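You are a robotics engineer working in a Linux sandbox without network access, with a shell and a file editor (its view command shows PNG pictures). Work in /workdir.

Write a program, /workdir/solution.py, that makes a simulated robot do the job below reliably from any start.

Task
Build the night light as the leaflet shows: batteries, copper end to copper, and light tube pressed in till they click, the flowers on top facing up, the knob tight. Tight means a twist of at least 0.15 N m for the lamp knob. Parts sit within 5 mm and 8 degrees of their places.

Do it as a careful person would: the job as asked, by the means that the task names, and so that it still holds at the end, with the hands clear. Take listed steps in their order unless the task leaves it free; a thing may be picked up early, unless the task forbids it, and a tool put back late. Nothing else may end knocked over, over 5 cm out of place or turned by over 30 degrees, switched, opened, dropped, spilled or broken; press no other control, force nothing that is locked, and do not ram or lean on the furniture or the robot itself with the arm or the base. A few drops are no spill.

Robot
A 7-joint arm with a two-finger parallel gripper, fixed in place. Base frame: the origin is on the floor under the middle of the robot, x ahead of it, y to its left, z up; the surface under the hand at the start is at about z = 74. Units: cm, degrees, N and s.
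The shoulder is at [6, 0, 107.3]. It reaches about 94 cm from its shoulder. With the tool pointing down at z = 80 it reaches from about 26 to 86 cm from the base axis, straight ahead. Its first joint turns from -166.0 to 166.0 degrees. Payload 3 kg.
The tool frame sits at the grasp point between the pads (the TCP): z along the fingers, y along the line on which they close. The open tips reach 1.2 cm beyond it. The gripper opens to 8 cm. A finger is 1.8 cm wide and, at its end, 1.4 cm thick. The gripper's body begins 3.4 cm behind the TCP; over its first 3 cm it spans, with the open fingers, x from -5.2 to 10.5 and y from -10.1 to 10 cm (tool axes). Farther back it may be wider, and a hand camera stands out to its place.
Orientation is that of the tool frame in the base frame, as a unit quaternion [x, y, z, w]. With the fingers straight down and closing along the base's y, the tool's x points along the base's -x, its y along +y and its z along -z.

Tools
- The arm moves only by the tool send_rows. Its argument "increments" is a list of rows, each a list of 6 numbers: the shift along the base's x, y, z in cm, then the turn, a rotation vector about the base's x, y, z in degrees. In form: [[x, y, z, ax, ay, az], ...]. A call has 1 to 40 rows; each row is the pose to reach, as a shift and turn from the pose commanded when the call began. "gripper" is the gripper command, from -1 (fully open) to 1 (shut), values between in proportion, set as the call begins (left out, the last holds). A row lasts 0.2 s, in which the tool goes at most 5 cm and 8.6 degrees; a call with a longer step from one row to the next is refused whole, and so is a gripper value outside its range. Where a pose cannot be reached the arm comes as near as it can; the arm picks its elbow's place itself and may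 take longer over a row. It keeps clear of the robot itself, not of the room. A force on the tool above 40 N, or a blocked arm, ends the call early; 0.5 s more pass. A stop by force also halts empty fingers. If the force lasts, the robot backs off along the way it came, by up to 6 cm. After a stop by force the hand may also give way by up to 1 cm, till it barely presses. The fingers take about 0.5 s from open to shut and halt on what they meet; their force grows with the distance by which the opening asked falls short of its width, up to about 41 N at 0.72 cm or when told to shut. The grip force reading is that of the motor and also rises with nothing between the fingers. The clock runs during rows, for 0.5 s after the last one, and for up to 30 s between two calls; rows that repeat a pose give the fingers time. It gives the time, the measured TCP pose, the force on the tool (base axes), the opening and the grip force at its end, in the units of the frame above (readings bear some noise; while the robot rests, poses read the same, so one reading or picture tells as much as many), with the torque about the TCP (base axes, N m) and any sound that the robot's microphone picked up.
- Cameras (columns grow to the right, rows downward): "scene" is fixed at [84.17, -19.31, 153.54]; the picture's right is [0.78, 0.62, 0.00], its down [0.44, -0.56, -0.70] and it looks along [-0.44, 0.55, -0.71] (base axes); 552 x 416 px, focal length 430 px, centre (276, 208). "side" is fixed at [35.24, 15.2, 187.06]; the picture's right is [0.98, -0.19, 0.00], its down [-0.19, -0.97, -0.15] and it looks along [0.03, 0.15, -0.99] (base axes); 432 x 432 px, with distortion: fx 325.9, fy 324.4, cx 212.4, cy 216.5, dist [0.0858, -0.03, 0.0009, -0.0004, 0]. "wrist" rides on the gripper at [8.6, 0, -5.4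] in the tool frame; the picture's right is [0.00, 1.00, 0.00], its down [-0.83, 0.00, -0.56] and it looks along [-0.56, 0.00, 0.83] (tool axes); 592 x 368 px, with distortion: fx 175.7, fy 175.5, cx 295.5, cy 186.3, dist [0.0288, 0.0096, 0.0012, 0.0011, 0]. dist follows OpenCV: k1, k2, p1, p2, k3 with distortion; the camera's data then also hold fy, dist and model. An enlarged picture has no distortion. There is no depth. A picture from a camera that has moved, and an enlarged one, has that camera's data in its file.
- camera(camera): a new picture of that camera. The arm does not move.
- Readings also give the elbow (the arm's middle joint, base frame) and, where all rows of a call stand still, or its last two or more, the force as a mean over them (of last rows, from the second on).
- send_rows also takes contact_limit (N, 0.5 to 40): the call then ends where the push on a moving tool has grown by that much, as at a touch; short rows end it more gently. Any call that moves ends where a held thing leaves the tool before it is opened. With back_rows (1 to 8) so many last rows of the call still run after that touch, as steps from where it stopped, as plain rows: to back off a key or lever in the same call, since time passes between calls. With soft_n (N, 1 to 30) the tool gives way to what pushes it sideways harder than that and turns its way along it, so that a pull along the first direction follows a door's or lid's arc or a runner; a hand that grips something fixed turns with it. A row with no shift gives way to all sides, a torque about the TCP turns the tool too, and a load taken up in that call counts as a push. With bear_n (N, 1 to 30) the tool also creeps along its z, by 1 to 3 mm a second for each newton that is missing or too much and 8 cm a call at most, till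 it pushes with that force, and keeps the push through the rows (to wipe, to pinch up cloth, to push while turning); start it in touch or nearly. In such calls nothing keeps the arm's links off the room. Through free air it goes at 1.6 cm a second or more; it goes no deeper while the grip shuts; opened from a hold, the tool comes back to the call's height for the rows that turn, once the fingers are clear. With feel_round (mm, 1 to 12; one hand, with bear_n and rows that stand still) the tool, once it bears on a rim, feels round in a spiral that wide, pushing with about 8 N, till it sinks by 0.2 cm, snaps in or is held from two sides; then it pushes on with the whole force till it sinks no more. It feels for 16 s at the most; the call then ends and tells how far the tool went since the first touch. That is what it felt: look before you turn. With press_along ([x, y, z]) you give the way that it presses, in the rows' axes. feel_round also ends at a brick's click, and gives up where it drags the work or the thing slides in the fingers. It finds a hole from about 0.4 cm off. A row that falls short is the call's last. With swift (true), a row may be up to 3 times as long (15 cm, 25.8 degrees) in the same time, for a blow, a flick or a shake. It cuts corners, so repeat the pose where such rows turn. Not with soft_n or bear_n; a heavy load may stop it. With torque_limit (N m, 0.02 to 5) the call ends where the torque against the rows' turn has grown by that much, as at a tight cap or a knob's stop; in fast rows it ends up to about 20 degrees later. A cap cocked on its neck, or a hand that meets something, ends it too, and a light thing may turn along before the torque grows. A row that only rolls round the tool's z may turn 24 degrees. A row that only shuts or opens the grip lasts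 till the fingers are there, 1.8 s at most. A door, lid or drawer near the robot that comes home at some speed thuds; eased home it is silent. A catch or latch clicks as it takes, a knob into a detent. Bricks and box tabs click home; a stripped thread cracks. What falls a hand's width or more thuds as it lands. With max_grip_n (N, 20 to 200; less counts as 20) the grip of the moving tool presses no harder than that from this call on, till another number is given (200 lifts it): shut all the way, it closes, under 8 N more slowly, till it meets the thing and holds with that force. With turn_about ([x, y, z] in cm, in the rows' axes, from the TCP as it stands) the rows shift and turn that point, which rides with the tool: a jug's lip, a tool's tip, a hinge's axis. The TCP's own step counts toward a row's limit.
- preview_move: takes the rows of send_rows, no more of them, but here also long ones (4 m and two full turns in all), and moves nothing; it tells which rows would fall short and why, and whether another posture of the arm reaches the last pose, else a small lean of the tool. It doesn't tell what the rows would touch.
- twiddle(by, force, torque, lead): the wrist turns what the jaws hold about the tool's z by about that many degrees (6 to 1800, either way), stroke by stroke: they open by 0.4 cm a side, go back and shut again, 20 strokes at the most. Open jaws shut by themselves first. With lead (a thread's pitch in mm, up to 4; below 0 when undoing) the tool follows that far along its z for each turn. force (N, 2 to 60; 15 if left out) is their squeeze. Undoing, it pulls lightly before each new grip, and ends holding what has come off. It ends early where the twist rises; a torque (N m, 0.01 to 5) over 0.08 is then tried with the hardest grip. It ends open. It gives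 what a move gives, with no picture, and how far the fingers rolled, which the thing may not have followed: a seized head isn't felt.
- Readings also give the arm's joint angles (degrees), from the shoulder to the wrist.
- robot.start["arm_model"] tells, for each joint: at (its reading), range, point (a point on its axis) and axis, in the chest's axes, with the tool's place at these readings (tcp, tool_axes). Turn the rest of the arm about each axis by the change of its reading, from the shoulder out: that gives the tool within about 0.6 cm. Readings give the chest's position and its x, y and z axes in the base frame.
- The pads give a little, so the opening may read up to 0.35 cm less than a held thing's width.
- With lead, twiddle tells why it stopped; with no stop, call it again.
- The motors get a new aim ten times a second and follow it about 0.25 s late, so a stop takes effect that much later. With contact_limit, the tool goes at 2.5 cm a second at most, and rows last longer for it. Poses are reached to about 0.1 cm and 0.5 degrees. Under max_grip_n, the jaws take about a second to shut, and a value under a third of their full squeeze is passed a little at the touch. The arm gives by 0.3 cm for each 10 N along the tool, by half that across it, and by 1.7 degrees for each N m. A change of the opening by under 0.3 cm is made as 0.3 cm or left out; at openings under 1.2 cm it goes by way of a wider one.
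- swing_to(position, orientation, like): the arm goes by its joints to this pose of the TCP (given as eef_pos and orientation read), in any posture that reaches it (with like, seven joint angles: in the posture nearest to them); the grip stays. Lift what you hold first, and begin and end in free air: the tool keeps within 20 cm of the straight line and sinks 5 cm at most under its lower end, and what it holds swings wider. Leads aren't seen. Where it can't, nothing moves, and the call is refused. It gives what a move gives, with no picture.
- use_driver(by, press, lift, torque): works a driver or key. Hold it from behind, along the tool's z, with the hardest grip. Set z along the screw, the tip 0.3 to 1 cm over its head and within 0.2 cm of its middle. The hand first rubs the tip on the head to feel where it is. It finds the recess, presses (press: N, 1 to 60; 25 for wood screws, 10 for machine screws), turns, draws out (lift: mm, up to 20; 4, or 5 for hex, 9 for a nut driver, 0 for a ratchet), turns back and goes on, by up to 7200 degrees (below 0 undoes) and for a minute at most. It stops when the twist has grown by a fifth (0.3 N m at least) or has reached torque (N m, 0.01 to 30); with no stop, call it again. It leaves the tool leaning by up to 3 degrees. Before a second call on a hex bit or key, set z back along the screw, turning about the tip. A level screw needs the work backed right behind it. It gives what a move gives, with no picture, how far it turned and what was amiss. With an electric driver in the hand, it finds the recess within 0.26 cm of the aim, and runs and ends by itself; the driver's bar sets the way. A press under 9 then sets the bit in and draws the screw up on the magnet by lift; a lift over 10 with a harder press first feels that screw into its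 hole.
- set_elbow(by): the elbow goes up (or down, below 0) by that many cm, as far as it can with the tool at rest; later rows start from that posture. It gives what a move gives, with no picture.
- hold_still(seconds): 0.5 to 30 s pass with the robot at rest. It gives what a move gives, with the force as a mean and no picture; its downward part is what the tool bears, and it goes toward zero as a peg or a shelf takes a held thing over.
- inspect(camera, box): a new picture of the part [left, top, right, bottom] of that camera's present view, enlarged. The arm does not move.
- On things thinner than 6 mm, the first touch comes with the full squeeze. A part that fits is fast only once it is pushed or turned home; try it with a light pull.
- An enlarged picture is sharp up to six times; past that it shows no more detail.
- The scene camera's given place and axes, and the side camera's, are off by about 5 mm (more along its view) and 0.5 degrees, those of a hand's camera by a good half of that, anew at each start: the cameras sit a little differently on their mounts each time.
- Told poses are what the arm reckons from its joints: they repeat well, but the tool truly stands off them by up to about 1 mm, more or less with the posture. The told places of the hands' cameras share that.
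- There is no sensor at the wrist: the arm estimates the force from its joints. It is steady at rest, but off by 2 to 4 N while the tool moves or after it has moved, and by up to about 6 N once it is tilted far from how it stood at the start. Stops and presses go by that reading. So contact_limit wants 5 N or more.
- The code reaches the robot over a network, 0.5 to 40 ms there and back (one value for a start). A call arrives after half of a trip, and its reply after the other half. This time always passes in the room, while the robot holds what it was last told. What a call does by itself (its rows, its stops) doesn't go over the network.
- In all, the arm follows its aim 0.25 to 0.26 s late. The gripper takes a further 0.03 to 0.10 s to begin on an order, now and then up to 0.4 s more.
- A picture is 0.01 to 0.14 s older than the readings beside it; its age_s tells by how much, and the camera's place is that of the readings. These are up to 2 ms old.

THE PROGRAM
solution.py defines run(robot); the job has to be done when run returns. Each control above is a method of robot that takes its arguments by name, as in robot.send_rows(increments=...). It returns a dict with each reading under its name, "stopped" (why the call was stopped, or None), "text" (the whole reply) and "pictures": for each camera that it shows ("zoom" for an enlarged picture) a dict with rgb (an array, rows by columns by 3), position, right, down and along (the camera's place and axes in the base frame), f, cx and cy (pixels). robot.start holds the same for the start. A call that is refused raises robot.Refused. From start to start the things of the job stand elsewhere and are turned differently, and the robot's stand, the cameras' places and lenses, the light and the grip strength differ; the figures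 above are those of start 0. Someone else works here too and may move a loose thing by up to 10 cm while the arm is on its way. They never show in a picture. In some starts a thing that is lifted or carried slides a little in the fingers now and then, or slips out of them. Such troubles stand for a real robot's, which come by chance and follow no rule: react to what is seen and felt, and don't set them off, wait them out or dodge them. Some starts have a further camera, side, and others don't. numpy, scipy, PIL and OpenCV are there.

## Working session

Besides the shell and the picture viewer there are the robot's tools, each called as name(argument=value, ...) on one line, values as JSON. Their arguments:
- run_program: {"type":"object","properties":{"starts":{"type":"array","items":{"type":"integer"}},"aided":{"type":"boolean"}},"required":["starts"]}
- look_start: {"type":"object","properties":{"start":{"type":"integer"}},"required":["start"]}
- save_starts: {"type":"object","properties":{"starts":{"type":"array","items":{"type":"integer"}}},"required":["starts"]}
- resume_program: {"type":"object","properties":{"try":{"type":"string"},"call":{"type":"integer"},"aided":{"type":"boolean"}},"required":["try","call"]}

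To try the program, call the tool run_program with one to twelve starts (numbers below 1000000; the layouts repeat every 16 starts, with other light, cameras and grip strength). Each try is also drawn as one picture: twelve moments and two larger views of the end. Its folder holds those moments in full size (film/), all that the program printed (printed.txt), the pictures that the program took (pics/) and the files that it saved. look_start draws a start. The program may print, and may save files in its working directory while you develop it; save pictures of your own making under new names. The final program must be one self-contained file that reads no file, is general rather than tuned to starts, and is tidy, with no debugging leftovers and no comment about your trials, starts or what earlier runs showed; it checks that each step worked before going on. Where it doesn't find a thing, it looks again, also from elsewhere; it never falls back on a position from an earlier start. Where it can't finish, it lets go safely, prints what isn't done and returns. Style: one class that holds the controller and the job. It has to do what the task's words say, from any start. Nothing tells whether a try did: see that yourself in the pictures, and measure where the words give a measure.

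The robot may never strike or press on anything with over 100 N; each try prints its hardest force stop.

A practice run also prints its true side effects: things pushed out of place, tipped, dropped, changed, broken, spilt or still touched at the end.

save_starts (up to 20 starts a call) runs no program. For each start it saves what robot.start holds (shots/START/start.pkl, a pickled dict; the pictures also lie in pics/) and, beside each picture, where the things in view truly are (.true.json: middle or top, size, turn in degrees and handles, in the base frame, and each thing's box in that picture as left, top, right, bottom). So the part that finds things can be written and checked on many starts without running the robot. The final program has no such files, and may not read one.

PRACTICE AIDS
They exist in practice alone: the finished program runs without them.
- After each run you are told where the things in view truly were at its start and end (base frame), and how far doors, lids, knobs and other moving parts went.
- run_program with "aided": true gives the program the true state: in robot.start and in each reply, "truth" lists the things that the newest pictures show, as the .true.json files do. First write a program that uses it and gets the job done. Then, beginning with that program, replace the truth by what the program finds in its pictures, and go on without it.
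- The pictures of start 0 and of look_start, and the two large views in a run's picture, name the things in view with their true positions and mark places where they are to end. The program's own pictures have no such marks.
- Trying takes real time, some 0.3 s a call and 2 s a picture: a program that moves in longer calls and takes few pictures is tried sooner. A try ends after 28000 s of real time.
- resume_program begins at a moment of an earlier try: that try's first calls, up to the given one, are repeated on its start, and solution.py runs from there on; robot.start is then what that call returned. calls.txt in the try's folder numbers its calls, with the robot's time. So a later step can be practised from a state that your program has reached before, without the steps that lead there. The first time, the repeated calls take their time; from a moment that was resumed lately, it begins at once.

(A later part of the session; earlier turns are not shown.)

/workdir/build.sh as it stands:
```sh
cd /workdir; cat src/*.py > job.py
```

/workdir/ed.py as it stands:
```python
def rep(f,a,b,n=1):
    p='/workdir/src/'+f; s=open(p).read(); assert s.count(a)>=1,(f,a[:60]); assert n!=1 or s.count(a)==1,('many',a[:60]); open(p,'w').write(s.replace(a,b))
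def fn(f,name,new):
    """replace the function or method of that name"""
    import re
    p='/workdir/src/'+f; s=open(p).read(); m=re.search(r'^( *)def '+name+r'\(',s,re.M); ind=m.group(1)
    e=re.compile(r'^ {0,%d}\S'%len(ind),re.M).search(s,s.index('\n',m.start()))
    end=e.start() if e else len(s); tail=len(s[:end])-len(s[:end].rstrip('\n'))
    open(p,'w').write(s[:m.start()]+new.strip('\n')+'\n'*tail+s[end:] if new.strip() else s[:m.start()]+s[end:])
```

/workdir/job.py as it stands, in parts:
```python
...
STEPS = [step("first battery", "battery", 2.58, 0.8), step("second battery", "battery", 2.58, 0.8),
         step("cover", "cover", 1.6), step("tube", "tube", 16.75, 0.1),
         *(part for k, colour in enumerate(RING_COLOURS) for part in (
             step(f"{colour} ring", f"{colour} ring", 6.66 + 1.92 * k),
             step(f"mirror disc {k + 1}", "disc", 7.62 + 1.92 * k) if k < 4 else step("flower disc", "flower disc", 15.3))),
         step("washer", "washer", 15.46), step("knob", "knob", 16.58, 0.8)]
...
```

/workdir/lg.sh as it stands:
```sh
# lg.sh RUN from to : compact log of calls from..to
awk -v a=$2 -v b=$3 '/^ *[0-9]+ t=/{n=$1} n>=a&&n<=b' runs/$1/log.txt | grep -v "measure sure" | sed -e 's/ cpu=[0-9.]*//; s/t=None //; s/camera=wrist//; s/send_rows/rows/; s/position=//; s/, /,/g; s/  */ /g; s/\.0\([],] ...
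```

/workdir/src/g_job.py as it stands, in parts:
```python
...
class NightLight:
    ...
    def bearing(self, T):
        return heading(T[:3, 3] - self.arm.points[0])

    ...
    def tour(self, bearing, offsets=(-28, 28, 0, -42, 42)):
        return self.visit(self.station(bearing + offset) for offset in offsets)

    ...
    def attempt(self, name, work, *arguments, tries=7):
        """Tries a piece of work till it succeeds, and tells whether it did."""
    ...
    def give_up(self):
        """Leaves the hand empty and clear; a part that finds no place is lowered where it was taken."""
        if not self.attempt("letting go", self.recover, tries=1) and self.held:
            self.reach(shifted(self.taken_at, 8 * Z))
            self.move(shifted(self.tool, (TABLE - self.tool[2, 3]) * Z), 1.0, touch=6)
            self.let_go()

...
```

```bash
cd /workdir && grep -B1 "slipped" runs/0*/log.txt | grep -v "^--" | sed -e 's/ cpu=[0-9.]*//; s/F=.*w=/w=/' | cut -c1-190; echo; grep "held.*moved" runs/02[3-7]*/log.txt | awk '{for(i=1;i<=NF;i++) if($i=="moved" && ($(i+1)=="None" || $(i+1)>0.35)) print}' | cut -c1-150
```

```text
runs/020_start2/log.txt- 140 t=168.1 swing_to position=[46.9, 64.8, 88.4] like=[58.0, 43.0, 0.0, 90.0, 0.0, 27.0, -0.0] -> p=[39.91, 71.74, 87.69] w=0.0 the held thing left the tool; the com
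runs/020_start2/log.txt:!!! cover it slipped out of the fingers
runs/021_start0/log.txt- 216 t=274.3 send_rows n=20 to=[-0.01, 0.05, -5.78, 0.22, 0.05, -0.05] contact_limit=6 -> p=[48.28, 46.18, 88.08] w=0.0 stopped in row 12: the held thing left the too
runs/021_start0/log.txt:!!! mirror disc 1 it slipped out of the fingers
runs/024_start7/log.txt- 353 t=469.1 swing_to position=[50.0, 39.8, 102.2] like=[42.0, 6.0, 0.0, 121.0, -0.0, 43.0, 0.0] -> p=[64.2, 29.83, 89.86] w=0.0 the held thing left the tool; the com
runs/024_start7/log.txt:!!! green ring it slipped out of the fingers
runs/025_start1/log.txt- 145 t=192.8 send_rows n=1 to=[0.0, 0.0, 3.0, 0.0, 0.0, 0.0] -> p=[8.01, 77.97, 84.82] w=0.0 stopped in row 1: the held thing left the tool; the commanded pose is now
runs/025_start1/log.txt:!!! cover it slipped out of the fingers

runs/023_start2/log.txt:     held mirror disc 1 moved None in_hand [-0.   -0.    3.96] axis [ 0. -1. -0.] | ERR [ 0.63 -1.76 -0.  ] truth yaw 25.0 til
runs/023_start2/log.txt:     held mirror disc 1 moved None in_hand [-0.   -0.    3.96] axis [ 0. -1. -0.] | ERR [ 0.61 -1.75  0.05] truth yaw 25.0 til
runs/023_start2/log.txt:     held mirror disc 1 moved None in_hand [ 0.01 -0.    3.95] axis [ 0. -1. -0.] | ERR [-0.04  0.07  0.01] truth yaw 27.0 til
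runs/023_start2/log.txt:     held mirror disc 1 moved None in_hand [ 0.01 -0.    3.95] axis [ 0. -1. -0.] | ERR [-0.08  0.06 -0.01] truth yaw 27.0 til
runs/023_start2/log.txt:     held mirror disc 1 moved None in_hand [-0.03 -0.    3.87] axis [ 0. -1.  0.] | ERR [0.03 0.08 0.08] truth yaw 28.0 tilt 1
runs/023_start2/log.txt:     held mirror disc 1 moved None in_hand [-0.03 -0.    3.87] axis [ 0. -1.  0.] | ERR [0.02 0.05 0.  ] truth yaw 28.0 tilt 1
runs/023_start2/log.txt:     held mirror disc 1 moved None in_hand [ 0.02 -0.    3.93] axis [-0. -1. -0.] | ERR [-0.14 -0.1   0.02] truth yaw 28.0 til
runs/023_start2/log.txt:     held mirror disc 1 moved None in_hand [ 0.02 -0.    3.93] axis [-0. -1. -0.] | ERR [-0.09 -0.04  0.06] truth yaw 28.0 til
runs/023_start2/log.txt:     held mirror disc 1 moved None in_hand [ 0.04 -0.    3.95] axis [-0. -1.  0.] | ERR [-0.11  0.16  0.04] truth yaw 28.0 til
runs/023_start2/log.txt:     held mirror disc 1 moved None in_hand [ 0.04 -0.    3.95] axis [-0. -1.  0.] | ERR [-0.08  0.1   0.07] truth yaw 28.0 til
runs/023_start2/log.txt:     held mirror disc 1 moved None in_hand [0.01 0.   3.83] axis [-0. -1.  0.] | ERR [0.03 0.21 0.05] truth yaw 28.0 tilt 180
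runs/023_start2/log.txt:     held mirror disc 1 moved None in_hand [0.01 0.   3.83] axis [-0. -1.  0.] | ERR [ 0.02  0.27 -0.05] truth yaw 28.0 tilt 1
runs/023_start2/log.txt:     held mirror disc 1 moved None in_hand [0.08 0.   3.93] axis [ 0. -1.  0.] | ERR [-0.1   0.    0.01] truth yaw 28.0 tilt 1
runs/023_start2/log.txt:     held mirror disc 1 moved None in_hand [0.08 0.   3.93] axis [ 0. -1.  0.] | ERR [-0.06  0.01 -0.02] truth yaw 28.0 tilt 1
runs/023_start6/log.txt:     held mirror disc 1 moved 1.28 in_hand [0.05 0.   5.22] axis [ 0. -1.  0.] | ERR [ 0.02 -0.21  0.01] truth yaw 5.0 tilt 18
runs/023_start6/log.txt:     held mirror disc 2 moved 0.83 in_hand [-0.75  0.    4.2 ] axis [ 0. -1. -0.] | ERR [0.82 0.33 0.01] truth yaw 7.0 tilt 18
runs/023_start6/log.txt:     held mirror disc 2 moved 0.89 in_hand [0.08 0.   3.89] axis [ 0. -1. -0.] | ERR [ 0.06 -0.01  0.07] truth yaw 7.0 tilt 18
runs/023_start6/log.txt:     held mirror disc 2 moved 0.83 in_hand [-0.69  0.    4.18] axis [ 0. -1. -0.] | ERR [0.75 0.29 0.03] truth yaw 7.0 tilt 18
runs/023_start6/log.txt:     held mirror disc 2 moved 1.14 in_hand [0.19 0.   3.94] axis [ 0. -1. -0.] | ERR [-0.03 -0.04  0.08] truth yaw 17.0 tilt 1
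runs/024_start13/log.txt:     held first battery moved 0.54 in_hand [-0.01 -0.05  1.26] axis [-0.06  1.   -0.06] | ERR [0.07 0.06 0.09] truth yaw -137
runs/024_start13/log.txt:     held second battery moved 0.81 in_hand [-0.03  0.01  1.68] axis [-0.   -1.   -0.01] | ERR [0.06 0.02 0.15] truth yaw -14
runs/024_start13/log.txt:     held mirror disc 2 moved 1.57 in_hand [-1.44  0.    4.4 ] axis [ 0. -1.  0.] | ERR [1.67 0.68 0.09] truth yaw 9.0 tilt 1
runs/024_start13/log.txt:     held mirror disc 2 moved 1.7 in_hand [0.17 0.   3.82] axis [ 0. -1.  0.] | ERR [ 0.09 -0.18  0.18] truth yaw 9.0 tilt 18
runs/024_start13/log.txt:     held mirror disc 2 moved 2.64 in_hand [-2.35  0.    4.64] axis [ 0. -1.  0.] | ERR [2.54 0.95 0.13] truth yaw 9.0 tilt 1
runs/024_start13/log.txt:     held mirror disc 2 moved None in_hand [-2.36  0.    4.67] axis [ 0. -1.  0.] | ERR [2.51 0.96 0.11] truth yaw 9.0 tilt 1
runs/024_start13/log.txt:     held mirror disc 2 moved 0.97 in_hand [-1.43  0.    4.4 ] axis [ 0. -1.  0.] | ERR [1.62 0.65 0.07] truth yaw 9.0 tilt 1
runs/024_start13/log.txt:     held mirror disc 2 moved None in_hand [-1.43  0.    4.4 ] axis [ 0. -1.  0.] | ERR [1.63 0.61 0.12] truth yaw 9.0 tilt 1
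runs/024_start13/log.txt:     held mirror disc 3 moved 1.62 in_hand [-1.5   0.    4.41] axis [-0. -1.  0.] | ERR [1.62 0.67 0.15] truth yaw 9.0 tilt 1
runs/024_start13/log.txt:     held mirror disc 3 moved 1.7 in_hand [0.09 0.   3.81] axis [-0. -1.  0.] | ERR [ 0.17 -0.14  0.13] truth yaw 9.0 tilt 18
runs/024_start15/log.txt:     held second battery moved 0.38 in_hand [ 0.3  -0.01  1.11] axis [ 0.01  1.   -0.02] | ERR [-0.02 -0.11  0.04] truth yaw 
runs/024_start2/log.txt:     held mirror disc 2 moved 0.45 in_hand [0.27 0.   3.5 ] axis [ 0. -1. -0.] | ERR [-0.15 -0.13  0.01] truth yaw 25.0 tilt 1
runs/024_start2/log.txt:     held mirror disc 3 moved None in_hand [ 0.03 -0.    3.94] axis [-0. -1.  0.] | ERR [-0.05  0.17 -0.03] truth yaw 25.0 til
runs/024_start2/log.txt:     held mirror disc 4 moved 0.38 in_hand [0.15 0.   3.51] axis [ 0. -1. -0.] | ERR [-0.04 -0.09  0.07] truth yaw 25.0 tilt 1
runs/025_start13/log.txt:     held tube moved 1.64 in_hand [ 0.28 -0.02 -0.97] axis [-0.   -0.01 -1.  ] | ERR [-0.08 -0.24  0.66] truth yaw -80.0 tilt
runs/025_start13/log.txt:     held tube moved 1.13 in_hand [ 0.83 -0.    0.02] axis [ 0.09 -0.   -1.  ] | ERR [-0.18 -0.12 -0.35] truth yaw -80.0 tilt
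runs/025_start13/log.txt:     held tube moved 0.48 in_hand [ 0.45  0.01 -0.28] axis [ 0.04 -0.   -1.  ] | ERR [-0.08 -0.08  0.04] truth yaw -80.0 tilt
runs/025_start13/log.txt:     held tube moved 0.49 in_hand [-0.   -0.01 -0.46] axis [-0.01 -0.   -1.  ] | ERR [0.09 0.03 0.19] truth yaw -80.0 tilt 2
runs/025_start13/log.txt:     held mirror disc 1 moved None in_hand [ 0.07 -0.    3.85] axis [-0. -1. -0.] | ERR [ 0.43 -2.59  0.17] truth yaw 6.0 til
runs/025_start13/log.txt:     held mirror disc 1 moved 0.78 in_hand [0.76 0.   3.49] axis [-0. -1. -0.] | ERR [-0.2  -2.99  0.15] truth yaw 6.0 tilt 1
runs/025_start13/log.txt:     held mirror disc 1 moved 1.21 in_hand [0.58 0.   4.68] axis [-0. -1. -0.] | ERR [-0.13 -1.82  0.18] truth yaw 6.0 tilt 1
runs/025_start13/log.txt:     held mirror disc 1 moved 0.72 in_hand [0.37 0.   5.37] axis [-0. -1. -0.] | ERR [ 0.05 -1.06  0.18] truth yaw 6.0 tilt 1
runs/025_start13/log.txt:     held mirror disc 1 moved None in_hand [0.37 0.   5.37] axis [-0. -1. -0.] | ERR [ 0.06 -1.12  0.17] truth yaw 6.0 tilt 1
runs/025_start13/log.txt:     held mirror disc 4 moved None in_hand [0.01 0.   3.89] axis [-0. -1.  0.] | ERR [ 0.2  -0.08  0.16] truth yaw 16.0 tilt 
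runs/025_start3/log.txt:     held mirror disc 3 moved None in_hand [-0.01  0.    3.89] axis [ 0. -1.  0.] | ERR [ 0.27 -1.4  -0.02] truth yaw 6.0 tilt
runs/025_start3/log.txt:     held mirror disc 3 moved 1.53 in_hand [0.09 0.   5.41] axis [ 0. -1.  0.] | ERR [ 0.1   0.15 -0.06] truth yaw 6.0 tilt 18
runs/025_start3/log.txt:     held mirror disc 3 moved None in_hand [0.09 0.   5.41] axis [ 0. -1.  0.] | ERR [0.1 0.1 0. ] truth yaw 6.0 tilt 180
```

```bash
cd /workdir && python3 - <<'E'
from ed import *
fn('g_job.py','build','''
    def withdraw(self):
        """Leaves the hand empty and away from the lamp."""
        self.give_up()
        next(self.tour(self.bearing(self.tool), (0, -20, 20)), None)

    def build(self):
        if self.attempt("survey", self.survey, tries=3):
            all(self.attempt(part.name, self.do, part) for part in STEPS[len(self.built):])
        self.attempt("withdrawing", self.withdraw, tries=1)
        missing = [part.name for part in STEPS[len(self.built):]]
        print(f"Not done: {', '.join(missing)}." if missing else "The night light is built.")
''')
E
sh build.sh; python3 -c "import job"; cat solution.py
```

```text
import sys
sys.path.insert(0,'/workdir')
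import dev
def run(robot):
    dev.main(robot)
```

run_program(starts=[32,33,35,37,38,40,41,42,44,45,46,47], aided=true)

```text
start 32: the program ran to its end; ended at 762 s after 492 calls; force stops 0; side effects: none; picture: runs/029_start32/film.png
truly, at the start (base frame, cm): lamp foot middle [46.0, 50.6, 76.7], turned -118.0 degrees; battery cover middle [27.0, 64.3, 76.7], turned 143.0 degrees; red ring middle [55.2, 15.3, 75.7], turned 160.0 degrees; mirror disc middle [64.7, 10.0, 81.2], turned -44.0 degrees; orange ring middle [59.4, 42.2, 74.9], turned 59.0 degrees; mirror disc middle [68.6, 14.1, 81.2], turned -44.0 degrees; yellow ring middle [60.2, 7.7, 75.4], turned 100.0 degrees; mirror disc middle [72.5, 18.1, 81.2], turned -44.0 degrees; green ring middle [62.7, 31.6, 75.7], turned 0.0 degrees; mirror disc middle [76.4, 22.1, 81.2], turned -44.0 degrees; blue ring middle [57.6, 20.6, 75.7], turned 24.0 degrees; violet flower disc middle [80.3, 26.2, 81.2], turned -44.0 degrees; fibre washer middle [10.5, 64.2, 75.9], turned -49.0 degrees; lamp battery middle [3.9, 63.1, 75.5], turned -20.0 degrees; lamp battery middle [7.4, 69.3, 75.5], turned -89.0 degrees; light tube middle [18.6, 57.3, 81.3], turned -49.0 degrees
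truly, at the end (base frame, cm): lamp foot middle [46.0, 50.6, 76.7], turned -118.0 degrees; battery cover middle [46.0, 50.6, 77.5], turned 125.0 degrees; red ring middle [46.0, 50.6, 80.7], turned -172.0 degrees; mirror disc middle [46.0, 50.6, 81.7], turned 11.0 degrees; orange ring middle [46.0, 50.5, 82.6], turned 101.0 degrees; mirror disc middle [46.0, 50.5, 83.6], turned 27.0 degrees; yellow ring middle [46.0, 50.5, 84.5], turned 107.0 degrees; mirror disc middle [46.0, 50.5, 85.5], turned 26.0 degrees; green ring middle [46.0, 50.5, 86.5], turned 34.0 degrees; mirror disc middle [46.0, 50.5, 87.4], turned 26.0 degrees; blue ring middle [46.1, 50.6, 88.4], turned 63.0 degrees; violet flower disc middle [46.1, 50.6, 89.3], turned 107.0 degrees; fibre washer middle [46.1, 50.6, 89.5], turned -67.0 degrees; lamp battery middle [44.5, 47.7, 76.6], turned -119.0 degrees; lamp battery middle [47.6, 53.5, 76.6], turned -118.0 degrees; light tube middle [46.0, 50.6, 84.6], turned -68.0 degrees
The night light is built.
calls 492 time 761.8

start 33: the program ran to its end; ended at 850 s after 524 calls; force stops 0; side effects: none; picture: runs/029_start33/film.png
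truly, at the start (base frame, cm): lamp foot middle [54.9, 55.3, 76.7], turned -71.0 degrees; battery cover middle [8.1, 77.9, 76.7], turned 46.0 degrees; red ring middle [62.4, 35.0, 75.4], turned 120.0 degrees; mirror disc middle [69.0, 12.8, 81.2], turned -41.0 degrees; orange ring middle [69.2, 53.1, 74.9], turned -43.0 degrees; mirror disc middle [72.6, 17.0, 81.2], turned -41.0 degrees; yellow ring middle [65.4, 23.3, 75.7], turned 92.0 degrees; mirror disc middle [76.3, 21.3, 81.2], turned -41.0 degrees; green ring middle [70.7, 30.8, 75.7], turned 116.0 degrees; mirror disc middle [79.9, 25.5, 81.2], turned -41.0 degrees; blue ring middle [66.8, 38.5, 75.7], turned 75.0 degrees; violet flower disc middle [83.5, 29.8, 81.2], turned -41.0 degrees; fibre washer middle [17.6, 71.7, 75.9], turned -41.0 degrees; lamp battery middle [34.4, 72.6, 75.5], turned -56.0 degrees; lamp battery middle [25.0, 74.5, 75.5], turned -20.0 degrees; light tube middle [26.5, 65.9, 81.3], turned -41.0 degrees
truly, at the end (base frame, cm): lamp foot middle [54.9, 55.3, 76.7], turned -70.0 degrees; battery cover middle [54.9, 55.3, 77.5], turned 75.0 degrees; red ring middle [54.9, 55.2, 80.7], turned 28.0 degrees; mirror disc middle [54.9, 55.3, 81.7], turned 17.0 degrees; orange ring middle [54.9, 55.3, 82.6], turned -97.0 degrees; mirror disc middle [54.9, 55.3, 83.6], turned 14.0 degrees; yellow ring middle [54.9, 55.3, 84.5], turned 165.0 degrees; mirror disc middle [54.9, 55.3, 85.5], turned 13.0 degrees; green ring middle [54.9, 55.3, 86.5], turned 134.0 degrees; mirror disc middle [54.9, 55.3, 87.4], turned 22.0 degrees; blue ring middle [54.9, 55.3, 88.4], turned 87.0 degrees; violet flower disc middle [54.9, 55.3, 89.3], turned 87.0 degrees; fibre washer middle [54.9, 55.3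, 89.5], turned -62.0 degrees; lamp battery middle [56.0, 52.2, 76.6], turned -70.0 degrees; lamp battery middle [53.8, 58.4, 76.6], turned -70.0 degrees; light tube middle [54.9, 55.3, 84.6], turned -62.0 degrees
first battery: it cannot be placed as it is held
The night light is built.
calls 523 time 850.5

start 35: the program ran to its end; ended at 847 s after 529 calls; force stops 0; side effects: none; picture: runs/029_start35/film.png
truly, at the start (base frame, cm): lamp foot middle [49.2, 37.4, 76.7], turned 54.0 degrees; battery cover middle [13.3, 73.6, 76.7], turned 29.0 degrees; red ring middle [50.2, 7.3, 75.7], turned -168.0 degrees; mirror disc middle [57.5, 0.9, 81.2], turned -45.0 degrees; orange ring middle [76.4, 25.9, 74.9], turned -54.0 degrees; mirror disc middle [61.5, 4.8, 81.2], turned -45.0 degrees; yellow ring middle [42.8, 11.3, 75.7], turned 105.0 degrees; mirror disc middle [65.5, 8.7, 81.2], turned -45.0 degrees; green ring middle [51.9, 18.7, 75.7], turned 99.0 degrees; mirror disc middle [69.4, 12.7, 81.2], turned -45.0 degrees; blue ring middle [56.3, -3.2, 75.7], turned 43.0 degrees; violet flower disc middle [73.4, 16.6, 81.2], turned -45.0 degrees; fibre washer middle [12.0, 60.7, 75.9], turned -46.0 degrees; lamp battery middle [12.4, 44.0, 75.5], turned 119.0 degrees; lamp battery middle [25.5, 56.3, 75.5], turned 91.0 degrees; light tube middle [20.3, 54.2, 81.3], turned -46.0 degrees
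truly, at the end (base frame, cm): lamp foot middle [49.1, 37.4, 76.7], turned 54.0 degrees; battery cover middle [49.1, 37.3, 77.5], turned 4.0 degrees; red ring middle [49.1, 37.4, 80.7], turned -84.0 degrees; mirror disc middle [49.1, 37.4, 81.7], turned 6.0 degrees; orange ring middle [49.1, 37.4, 82.6], turned 140.0 degrees; mirror disc middle [49.1, 37.4, 83.6], turned 7.0 degrees; yellow ring middle [49.1, 37.4, 84.5], turned 140.0 degrees; mirror disc middle [49.1, 37.4, 85.5], turned 7.0 degrees; green ring middle [49.1, 37.4, 86.5], turned 124.0 degrees; mirror disc middle [49.1, 37.4, 87.4], turned 7.0 degrees; blue ring middle [49.1, 37.4, 88.4], turned 44.0 degrees; violet flower disc middle [49.2, 37.4, 89.3], turned 102.0 degrees; fibre washer middle [49.2, 37.4, 89.5], turned -61.0 degrees; lamp battery middle [51.1, 40.1, 76.6], turned 55.0 degrees; lamp battery middle [47.2, 34.7, 76.6], turned 54.0 degrees; light tube middle [49.1, 37.4, 84.6], turned -72.0 degrees
The night light is built.
calls 529 time 847.0

start 37: the program ran to its end; ended at 768 s after 491 calls; force stops 0; side effects: none; picture: runs/029_start37/film.png
truly, at the start (base frame, cm): lamp foot middle [48.2, 46.4, 76.7], turned -1.0 degrees; battery cover middle [21.8, 82.3, 76.7], turned 86.0 degrees; red ring middle [56.0, 23.2, 75.7], turned 103.0 degrees; mirror disc middle [66.1, 7.8, 81.2], turned -40.0 degrees; orange ring middle [73.1, 34.4, 75.7], turned -40.0 degrees; mirror disc middle [69.7, 12.0, 81.2], turned -40.0 degrees; yellow ring middle [65.3, 32.8, 75.7], turned 101.0 degrees; mirror disc middle [73.4, 16.3, 81.2], turned -40.0 degrees; green ring middle [63.9, 22.0, 75.7], turned -139.0 degrees; mirror disc middle [77.0, 20.6,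 81.2], turned -40.0 degrees; blue ring middle [58.2, 9.4, 75.7], turned 80.0 degrees; violet flower disc middle [80.6, 24.8, 81.2], turned -40.0 degrees; fibre washer middle [16.5, 65.5, 75.9], turned -48.0 degrees; lamp battery middle [12.8, 63.5, 75.5], turned 35.0 degrees; lamp battery middle [7.5, 69.2, 75.5], turned 102.0 degrees; light tube middle [24.6, 58.6, 81.3], turned -48.0 degrees
truly, at the end (base frame, cm): lamp foot middle [48.2, 46.3, 76.7], turned -1.0 degrees; battery cover middle [48.2, 46.3, 77.5], turned 55.0 degrees; red ring middle [48.2, 46.3, 80.7], turned 137.0 degrees; mirror disc middle [48.2, 46.3, 81.7], turned 8.0 degrees; orange ring middle [48.1, 46.3, 82.6], turned 51.0 degrees; mirror disc middle [48.1, 46.3, 83.6], turned 12.0 degrees; yellow ring middle [48.1, 46.3, 84.5], turned 136.0 degrees; mirror disc middle [48.1, 46.3, 85.5], turned 11.0 degrees; green ring middle [48.1, 46.3, 86.5], turned -100.0 degrees; mirror disc middle [48.1, 46.3, 87.4], turned 9.0 degrees; blue ring middle [48.1, 46.4, 88.4], turned 125.0 degrees; violet flower disc middle [48.1, 46.4, 89.3], turned 107.0 degrees; fibre washer middle [48.1, 46.4, 89.5], turned -72.0 degrees; lamp battery middle [44.9, 46.4, 76.6], turned 0.0 degrees; lamp battery middle [51.5, 46.3, 76.6], turned 0.0 degrees; light tube middle [48.2, 46.3, 84.6], turned -70.0 degrees
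The night light is built.
calls 491 time 767.8

start 38: the program ran to its end; ended at 774 s after 491 calls; force stops 0; side effects: none; picture: runs/029_start38/film.png
truly, at the start (base frame, cm): lamp foot middle [48.6, 49.3, 76.7], turned 124.0 degrees; battery cover middle [17.0, 74.6, 76.7], turned -100.0 degrees; red ring middle [47.7, 26.6, 75.7], turned 125.0 degrees; mirror disc middle [58.4, 10.5, 81.2], turned -41.0 degrees; orange ring middle [67.2, 37.4, 75.7], turned 70.0 degrees; mirror disc middle [62.1, 14.7, 81.2], turned -41.0 degrees; yellow ring middle [53.1, 10.8, 75.7], turned -27.0 degrees; mirror disc middle [65.8, 19.0, 81.2], turned -41.0 degrees; green ring middle [60.5, 28.3, 75.7], turned -114.0 degrees; mirror disc middle [69.4, 23.2, 81.2], turned -41.0 degrees; blue ring middle [55.8, 22.0, 75.7], turned -173.0 degrees; violet flower disc middle [73.1, 27.4, 81.2], turned -41.0 degrees; fibre washer middle [13.6, 62.4, 75.9], turned -43.0 degrees; lamp battery middle [7.0, 62.3, 75.5], turned -132.0 degrees; lamp battery middle [17.9, 54.8, 75.5], turned -125.0 degrees; light tube middle [22.4, 56.4, 81.3], turned -43.0 degrees
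truly, at the end (base frame, cm): lamp foot middle [48.6, 49.3, 76.7], turned 125.0 degrees; battery cover middle [48.6, 49.3, 77.5], turned -115.0 degrees; red ring middle [48.6, 49.3, 80.7], turned 131.0 degrees; mirror disc middle [48.6, 49.3, 81.7], turned 10.0 degrees; orange ring middle [48.5, 49.3, 82.6], turned 154.0 degrees; mirror disc middle [48.6, 49.3, 83.6], turned 10.0 degrees; yellow ring middle [48.6, 49.3, 84.5], turned -30.0 degrees; mirror disc middle [48.6, 49.3, 85.5], turned 15.0 degrees; green ring middle [48.6, 49.3, 86.5], turned -99.0 degrees; mirror disc middle [48.6, 49.3, 87.4], turned 14.0 degrees; blue ring middle [48.6, 49.3, 88.4], turned -103.0 degrees; violet flower disc middle [48.5, 49.3, 89.3], turned -74.0 degrees; fibre washer middle [48.5, 49.3, 89.5], turned 106.0 degrees; lamp battery middle [50.4, 46.6, 76.6], turned 125.0 degrees; lamp battery middle [46.7, 52.0, 76.6], turned 125.0 degrees; light tube middle [48.6, 49.3, 84.6], turned -68.0 degrees
The night light is built.
calls 491 time 774.3

start 40: the program ran to its end; ended at 838 s after 508 calls; force stops 0; side effects: none; picture: runs/029_start40/film.png
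truly, at the start (base frame, cm): lamp foot middle [39.6, 50.5, 76.7], turned -83.0 degrees; battery cover middle [16.6, 84.6, 76.7], turned -169.0 degrees; red ring middle [41.2, 18.8, 75.7], turned -59.0 degrees; mirror disc middle [53.3, 9.9, 81.2], turned -50.0 degrees; orange ring middle [77.8, 44.8, 74.9], turned 64.0 degrees; mirror disc middle [57.6, 13.5, 81.2], turned -50.0 degrees; yellow ring middle [44.8, 14.7, 75.7], turned -140.0 degrees; mirror disc middle [61.8, 17.1, 81.2], turned -50.0 degrees; green ring middle [53.0, 22.8, 75.7], turned 151.0 degrees; mirror disc middle [66.1, 20.8, 81.2], turned -50.0 degrees; blue ring middle [45.8, 21.2, 75.7], turned -17.0 degrees; violet flower disc middle [70.4, 24.4, 81.2], turned -50.0 degrees; fibre washer middle [14.5, 66.6, 75.9], turned -47.0 degrees; lamp battery middle [27.2, 64.3, 75.5], turned 153.0 degrees; lamp battery middle [9.2, 74.1, 75.5], turned 19.0 degrees; light tube middle [22.8, 60.0, 81.3], turned -47.0 degrees
truly, at the end (base frame, cm): lamp foot middle [39.7, 50.5, 76.7], turned -83.0 degrees; battery cover middle [39.6, 50.5, 77.5], turned 159.0 degrees; red ring middle [39.7, 50.6, 80.7], turned 32.0 degrees; mirror disc middle [39.6, 50.6, 81.7], turned 19.0 degrees; orange ring middle [39.6, 50.6, 82.6], turned 42.0 degrees; mirror disc middle [39.6, 50.6, 83.6], turned 20.0 degrees; yellow ring middle [39.6, 50.5, 84.5], turned -115.0 degrees; mirror disc middle [39.7, 50.6, 85.5], turned 21.0 degrees; green ring middle [39.7, 50.6, 86.5], turned -127.0 degrees; mirror disc middle [39.7, 50.6, 87.4], turned 19.0 degrees; blue ring middle [39.7, 50.6, 88.4], turned 3.0 degrees; violet flower disc middle [39.7, 50.6, 89.3], turned 113.0 degrees; fibre washer middle [39.7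, 50.6, 89.5], turned -60.0 degrees; lamp battery middle [40.1, 47.3, 76.6], turned -83.0 degrees; lamp battery middle [39.2, 53.8, 76.6], turned -82.0 degrees; light tube middle [39.7, 50.5, 84.6], turned -60.0 degrees
The night light is built.
calls 508 time 838.2

start 41: the program ran to its end; ended at 1163 s after 694 calls; force stops 0; side effects: none; picture: runs/029_start41/film.png
truly, at the start (base frame, cm): lamp foot middle [47.1, 66.0, 76.7], turned -144.0 degrees; battery cover middle [25.7, 80.2, 76.7], turned 57.0 degrees; red ring middle [46.3, 33.4, 75.4], turned 9.0 degrees; mirror disc middle [61.9, 21.0, 81.2], turned -46.0 degrees; orange ring middle [66.8, 50.4, 75.7], turned 55.0 degrees; mirror disc middle [66.0, 24.9, 81.2], turned -46.0 degrees; yellow ring middle [53.7, 19.9, 74.9], turned -86.0 degrees; mirror disc middle [70.0, 28.8, 81.2], turned -46.0 degrees; green ring middle [85.6, 35.6, 75.7], turned -11.0 degrees; mirror disc middle [74.1, 32.6, 81.2], turned -46.0 degrees; blue ring middle [66.0, 38.1, 75.7], turned 35.0 degrees; violet flower disc middle [78.1, 36.5, 81.2], turned -46.0 degrees; fibre washer middle [12.3, 77.1, 75.9], turned -51.0 degrees; lamp battery middle [0.5, 77.0, 75.5], turned 174.0 degrees; lamp battery middle [9.9, 82.9, 75.5], turned 115.0 degrees; light tube middle [20.2, 69.9, 81.3], turned -51.0 degrees
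truly, at the end (base frame, cm): lamp foot middle [47.2, 66.1, 76.7], turned -144.0 degrees; battery cover middle [47.2, 66.1, 77.5], turned 34.0 degrees; red ring middle [47.2, 66.1, 80.7], turned -69.0 degrees; mirror disc middle [47.2, 66.1, 81.7], turned 36.0 degrees; orange ring middle [47.2, 66.1, 82.6], turned 84.0 degrees; mirror disc middle [47.2, 66.1, 83.6], turned 15.0 degrees; yellow ring middle [47.2, 66.1, 84.5], turned -58.0 degrees; mirror disc middle [47.2, 66.1, 85.5], turned 30.0 degrees; green ring middle [47.2, 66.1, 86.5], turned 52.0 degrees; mirror disc middle [47.2, 66.1, 87.4], turned 34.0 degrees; blue ring middle [47.2, 66.1, 88.4], turned -12.0 degrees; violet flower disc middle [47.2, 66.1, 89.3], turned 112.0 degrees; fibre washer middle [47.2, 66.1, 89.5], turned -64.0 degrees; lamp battery middle [49.8, 68.0, 76.7], turned -144.0 degrees; lamp battery middle [44.5, 64.1, 76.6], turned -143.0 degrees; light tube middle [47.2, 66.1, 84.6], turned -64.0 degrees
mirror disc 2: it does not show clearly in the fingers
green ring: the hand does not get where it should
green ring: there is no way to take it
green ring: there is no way to take it
The night light is built.
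calls 694 time 1163.4

start 42: the program ran to its end; ended at 977 s after 611 calls; force stops 0; side effects: none; picture: runs/029_start42/film.png
truly, at the start (base frame, cm): lamp foot middle [41.4, 46.6, 76.7], turned -160.0 degrees; battery cover middle [11.3, 82.3, 76.7], turned -147.0 degrees; red ring middle [80.9, 21.7, 75.7], turned 134.0 degrees; mirror disc middle [58.6, 7.0, 81.2], turned -45.0 degrees; orange ring middle [61.9, 45.6, 74.9], turned 37.0 degrees; mirror disc middle [62.6, 10.9, 81.2], turned -45.0 degrees; yellow ring middle [52.6, 15.2, 75.7], turned 80.0 degrees; mirror disc middle [66.6, 14.9, 81.2], turned -45.0 degrees; green ring middle [59.7, 1.3, 75.7], turned -13.0 degrees; mirror disc middle [70.5, 18.8, 81.2], turned -45.0 degrees; blue ring middle [47.0, 20.5, 75.7], turned 147.0 degrees; violet flower disc middle [74.5, 22.8, 81.2], turned -45.0 degrees; fibre washer middle [12.9, 67.5, 75.9], turned -50.0 degrees; lamp battery middle [4.9, 65.0, 75.5], turned -134.0 degrees; lamp battery middle [27.4, 60.3, 75.3], turned 34.0 degrees; light tube middle [20.8, 60.4, 81.3], turned -50.0 degrees
truly, at the end (base frame, cm): lamp foot middle [41.4, 46.4, 76.7], turned -160.0 degrees; battery cover middle [41.4, 46.4, 77.5], turned -176.0 degrees; red ring middle [41.5, 46.4, 80.7], turned 4.0 degrees; mirror disc middle [41.4, 46.4, 81.7], turned 30.0 degrees; orange ring middle [41.5, 46.4, 82.6], turned 57.0 degrees; mirror disc middle [41.5, 46.3, 83.6], turned 28.0 degrees; yellow ring middle [41.4, 46.4, 84.5], turned 154.0 degrees; mirror disc middle [41.4, 46.4, 85.5], turned 20.0 degrees; green ring middle [41.4, 46.3, 86.5], turned -112.0 degrees; mirror disc middle [41.5, 46.4, 87.4], turned 23.0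 degrees; blue ring middle [41.4, 46.4, 88.4], turned 167.0 degrees; violet flower disc middle [41.5, 46.4, 89.3], turned 118.0 degrees; fibre washer middle [41.5, 46.4, 89.5], turned -71.0 degrees; lamp battery middle [38.3, 45.3, 76.6], turned -161.0 degrees; lamp battery middle [44.5, 47.5, 76.6], turned -159.0 degrees; light tube middle [41.4, 46.4, 84.6], turned -71.0 degrees
first battery: it did not click
first battery: it does not show clearly in the fingers
green ring: it slipped out of the fingers
The night light is built.
calls 611 time 977.1

start 44: the program ran to its end; ended at 853 s after 514 calls; force stops 0; side effects: none; picture: runs/029_start44/film.png
truly, at the start (base frame, cm): lamp foot middle [43.7, 59.1, 76.7], turned 97.0 degrees; battery cover middle [26.3, 79.0, 76.7], turned 137.0 degrees; red ring middle [65.4, 11.7, 75.7], turned -128.0 degrees; mirror disc middle [66.0, 15.9, 81.2], turned -52.0 degrees; orange ring middle [65.0, 49.3, 74.9], turned 45.0 degrees; mirror disc middle [70.4, 19.3, 81.2], turned -52.0 degrees; yellow ring middle [53.7, 25.2, 75.7], turned 157.0 degrees; mirror disc middle [74.8, 22.8, 81.2], turned -52.0 degrees; green ring middle [65.8, 29.4, 75.7], turned 14.0 degrees; mirror disc middle [79.2, 26.3, 81.2], turned -52.0 degrees; blue ring middle [57.2, 32.4, 75.7], turned 82.0 degrees; violet flower disc middle [83.6, 29.8, 81.2], turned -52.0 degrees; fibre washer middle [17.0, 73.1, 75.9], turned -44.0 degrees; lamp battery middle [13.5, 62.3, 75.5], turned 0.0 degrees; lamp battery middle [4.2, 75.2, 75.5], turned -109.0 degrees; light tube middle [25.6, 66.9, 81.3], turned -44.0 degrees
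truly, at the end (base frame, cm): lamp foot middle [43.7, 59.2, 76.7], turned 96.0 degrees; battery cover middle [43.6, 59.1, 77.5], turned 133.0 degrees; red ring middle [43.6, 59.1, 80.7], turned -123.0 degrees; mirror disc middle [43.7, 59.2, 81.7], turned 24.0 degrees; orange ring middle [43.7, 59.2, 82.6], turned 70.0 degrees; mirror disc middle [43.7, 59.1, 83.6], turned 30.0 degrees; yellow ring middle [43.7, 59.1, 84.5], turned 176.0 degrees; mirror disc middle [43.7, 59.1, 85.5], turned 31.0 degrees; green ring middle [43.7, 59.1, 86.5], turned 80.0 degrees; mirror disc middle [43.7, 59.1, 87.4], turned 29.0 degrees; blue ring middle [43.7, 59.2, 88.4], turned 122.0 degrees; violet flower disc middle [43.7, 59.1, 89.3], turned 111.0 degrees; fibre washer middle [43.7, 59.2, 89.5], turned -57.0 degrees; lamp battery middle [44.1, 55.9, 76.6], turned 97.0 degrees; lamp battery middle [43.3, 62.4, 76.6], turned 96.0 degrees; light tube middle [43.7, 59.2, 84.6], turned -58.0 degrees
The night light is built.
calls 514 time 852.8

start 45: the program ran to its end; ended at 1645 s after 1350 calls; force stops 0; side effects: none; picture: runs/029_start45/film.png
truly, at the start (base frame, cm): lamp foot middle [55.9, 51.5, 76.7], turned -147.0 degrees; battery cover middle [20.6, 81.1, 76.7], turned 63.0 degrees; red ring middle [64.4, 5.6, 75.4], turned 81.0 degrees; mirror disc middle [65.6, 11.6, 81.2], turned -47.0 degrees; orange ring middle [71.7, 41.5, 75.7], turned 136.0 degrees; mirror disc middle [69.7, 15.4, 81.2], turned -47.0 degrees; yellow ring middle [62.7, 29.6, 75.7], turned -50.0 degrees; mirror disc middle [73.8, 19.2, 81.2], turned -47.0 degrees; green ring middle [57.9, 19.3, 75.7], turned -149.0 degrees; mirror disc middle [77.9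, 23.1, 81.2], turned -47.0 degrees; blue ring middle [59.4, 12.6, 75.7], turned -160.0 degrees; violet flower disc middle [82.0, 26.9, 81.2], turned -47.0 degrees; fibre washer middle [20.5, 66.6, 75.9], turned -52.0 degrees; lamp battery middle [24.9, 63.3, 75.5], turned 44.0 degrees; lamp battery middle [11.4, 70.0, 75.5], turned 60.0 degrees; light tube middle [28.2, 59.3, 81.3], turned -52.0 degrees
truly, at the end (base frame, cm): lamp foot middle [55.9, 51.5, 76.7], turned -147.0 degrees; battery cover middle [55.9, 51.6, 77.5], turned 26.0 degrees; red ring middle [64.4, 5.6, 75.4], turned 81.0 degrees; mirror disc middle [65.6, 11.6, 81.2], turned -47.0 degrees; orange ring middle [71.7, 41.5, 75.7], turned 136.0 degrees; mirror disc middle [69.7, 15.4, 81.2], turned -47.0 degrees; yellow ring middle [62.7, 29.6, 75.7], turned -50.0 degrees; mirror disc middle [73.8, 19.2, 81.2], turned -47.0 degrees; green ring middle [57.9, 19.3, 75.7], turned -149.0 degrees; mirror disc middle [77.9, 23.1, 81.2], turned -47.0 degrees; blue ring middle [59.4, 12.6, 75.7], turned -160.0 degrees; violet flower disc middle [82.0, 26.9, 81.2], turned -47.0 degrees; fibre washer middle [20.5, 66.6, 75.9], turned -52.0 degrees; lamp battery middle [58.7, 53.4, 76.6], turned -146.0 degrees; lamp battery middle [53.2, 49.7, 76.6], turned -147.0 degrees; light tube middle [55.9, 51.5, 84.6], turned -79.0 degrees
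first battery: it cannot be placed as it is held
tube: it does not sit in its place
tube: it does not sit in its place
tube: the hand does not get to where it can take it
tube: the hand does not get to where it can take it
tube: the hand does not get to where it can take it
tube: the hand does not get to where it can take it
tube: the hand does not get to where it can take it
Not done: tube, red ring, mirror disc 1, orange ring, mirror disc 2, yellow ring, mirror disc 3, green ring, mirror disc 4, blue ring, flower disc, washer, knob.
calls 1350 time 1644.6

start 46: the program ran to its end; ended at 793 s after 517 calls; force stops 0; side effects: none; picture: runs/029_start46/film.png
truly, at the start (base frame, cm): lamp foot middle [66.2, -9.6, 76.7], turned 46.0 degrees; battery cover middle [60.4, 37.3, 76.6], turned -101.0 degrees; red ring middle [41.9, -30.0, 75.4], turned -21.0 degrees; mirror disc middle [46.5, -41.0, 81.2], turned -91.0 degrees; orange ring middle [78.6, -26.5, 74.9], turned 138.0 degrees; mirror disc middle [52.1, -41.1, 81.2], turned -91.0 degrees; yellow ring middle [47.6, -53.0, 74.9], turned -123.0 degrees; mirror disc middle [57.7, -41.2, 81.2], turned -91.0 degrees; green ring middle [51.5, -29.1, 75.7], turned -148.0 degrees; mirror disc middle [63.3, -41.4, 81.2], turned -91.0 degrees; blue ring middle [56.0, -24.3, 75.7], turned 96.0 degrees; violet flower disc middle [68.9, -41.5, 81.2], turned -91.0 degrees; fibre washer middle [52.4, 24.3, 75.9], turned -89.0 degrees; lamp battery middle [42.7, 30.6, 75.5], turned 79.0 degrees; lamp battery middle [63.1, 15.3, 75.5], turned 133.0 degrees; light tube middle [54.1, 13.8, 81.3], turned -89.0 degrees
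truly, at the end (base frame, cm): lamp foot middle [66.2, -9.5, 76.7], turned 46.0 degrees; battery cover middle [66.2, -9.5, 77.5], turned -145.0 degrees; red ring middle [66.1, -9.5, 80.7], turned -26.0 degrees; mirror disc middle [66.1, -9.5, 81.7], turned -34.0 degrees; orange ring middle [66.2, -9.5, 82.6], turned 138.0 degrees; mirror disc middle [66.2, -9.5, 83.6], turned -35.0 degrees; yellow ring middle [66.2, -9.6, 84.5], turned -124.0 degrees; mirror disc middle [66.2, -9.6, 85.5], turned -42.0 degrees; green ring middle [66.2, -9.6, 86.5], turned -148.0 degrees; mirror disc middle [66.2, -9.6, 87.4], turned -40.0 degrees; blue ring middle [66.2, -9.6, 88.4], turned 57.0 degrees; violet flower disc middle [66.2, -9.6, 89.3], turned 54.0 degrees; fibre washer middle [66.2, -9.6, 89.5], turned -131.0 degrees; lamp battery middle [68.5, -7.1, 76.6], turned 47.0 degrees; lamp battery middle [63.9, -11.9, 76.6], turned 46.0 degrees; light tube middle [66.2, -9.5, 84.6], turned -113.0 degrees
The night light is built.
calls 517 time 793.0

start 47: the program ran to its end; ended at 770 s after 500 calls; force stops 0; side effects: none; picture: runs/029_start47/film.png
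truly, at the start (base frame, cm): lamp foot middle [51.1, 52.4, 76.7], turned -55.0 degrees; battery cover middle [14.9, 76.8, 76.7], turned -15.0 degrees; red ring middle [58.3, 18.5, 75.7], turned -148.0 degrees; mirror disc middle [67.1, 6.5, 81.2], turned -45.0 degrees; orange ring middle [74.8, 38.5, 75.7], turned 147.0 degrees; mirror disc middle [71.1, 10.4, 81.2], turned -45.0 degrees; yellow ring middle [61.6, 15.1, 75.7], turned -127.0 degrees; mirror disc middle [75.1, 14.4, 81.2], turned -45.0 degrees; green ring middle [67.4, 22.7, 75.7], turned 32.0 degrees; mirror disc middle [79.1, 18.3, 81.2], turned -45.0 degrees; blue ring middle [65.4, 18.2, 75.7], turned -35.0 degrees; violet flower disc middle [83.1, 22.2, 81.2], turned -45.0 degrees; fibre washer middle [17.8, 63.9, 75.9], turned -48.0 degrees; lamp battery middle [19.0, 54.0, 75.5], turned 89.0 degrees; lamp battery middle [32.4, 65.9, 75.5], turned 41.0 degrees; light tube middle [26.0, 57.1, 81.3], turned -48.0 degrees
truly, at the end (base frame, cm): lamp foot middle [51.1, 52.4, 76.7], turned -55.0 degrees; battery cover middle [51.1, 52.4, 77.5], turned -51.0 degrees; red ring middle [51.1, 52.4, 80.7], turned -73.0 degrees; mirror disc middle [51.0, 52.4, 81.7], turned 20.0 degrees; orange ring middle [51.1, 52.4, 82.6], turned 174.0 degrees; mirror disc middle [51.1, 52.4, 83.6], turned 18.0 degrees; yellow ring middle [51.1, 52.4, 84.5], turned -156.0 degrees; mirror disc middle [51.1, 52.4, 85.5], turned 19.0 degrees; green ring middle [51.1, 52.4, 86.5], turned 47.0 degrees; mirror disc middle [51.1, 52.4, 87.4], turned 17.0 degrees; blue ring middle [51.1, 52.4, 88.4], turned 32.0 degrees; violet flower disc middle [51.1, 52.4, 89.3], turned 101.0 degrees; fibre washer middle [51.1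, 52.4, 89.5], turned -73.0 degrees; lamp battery middle [49.2, 55.1, 76.6], turned -55.0 degrees; lamp battery middle [53.0, 49.7, 76.6], turned 125.0 degrees; light tube middle [51.1, 52.4, 84.6], turned -74.0 degrees
The night light is built.
calls 500 time 769.8
```

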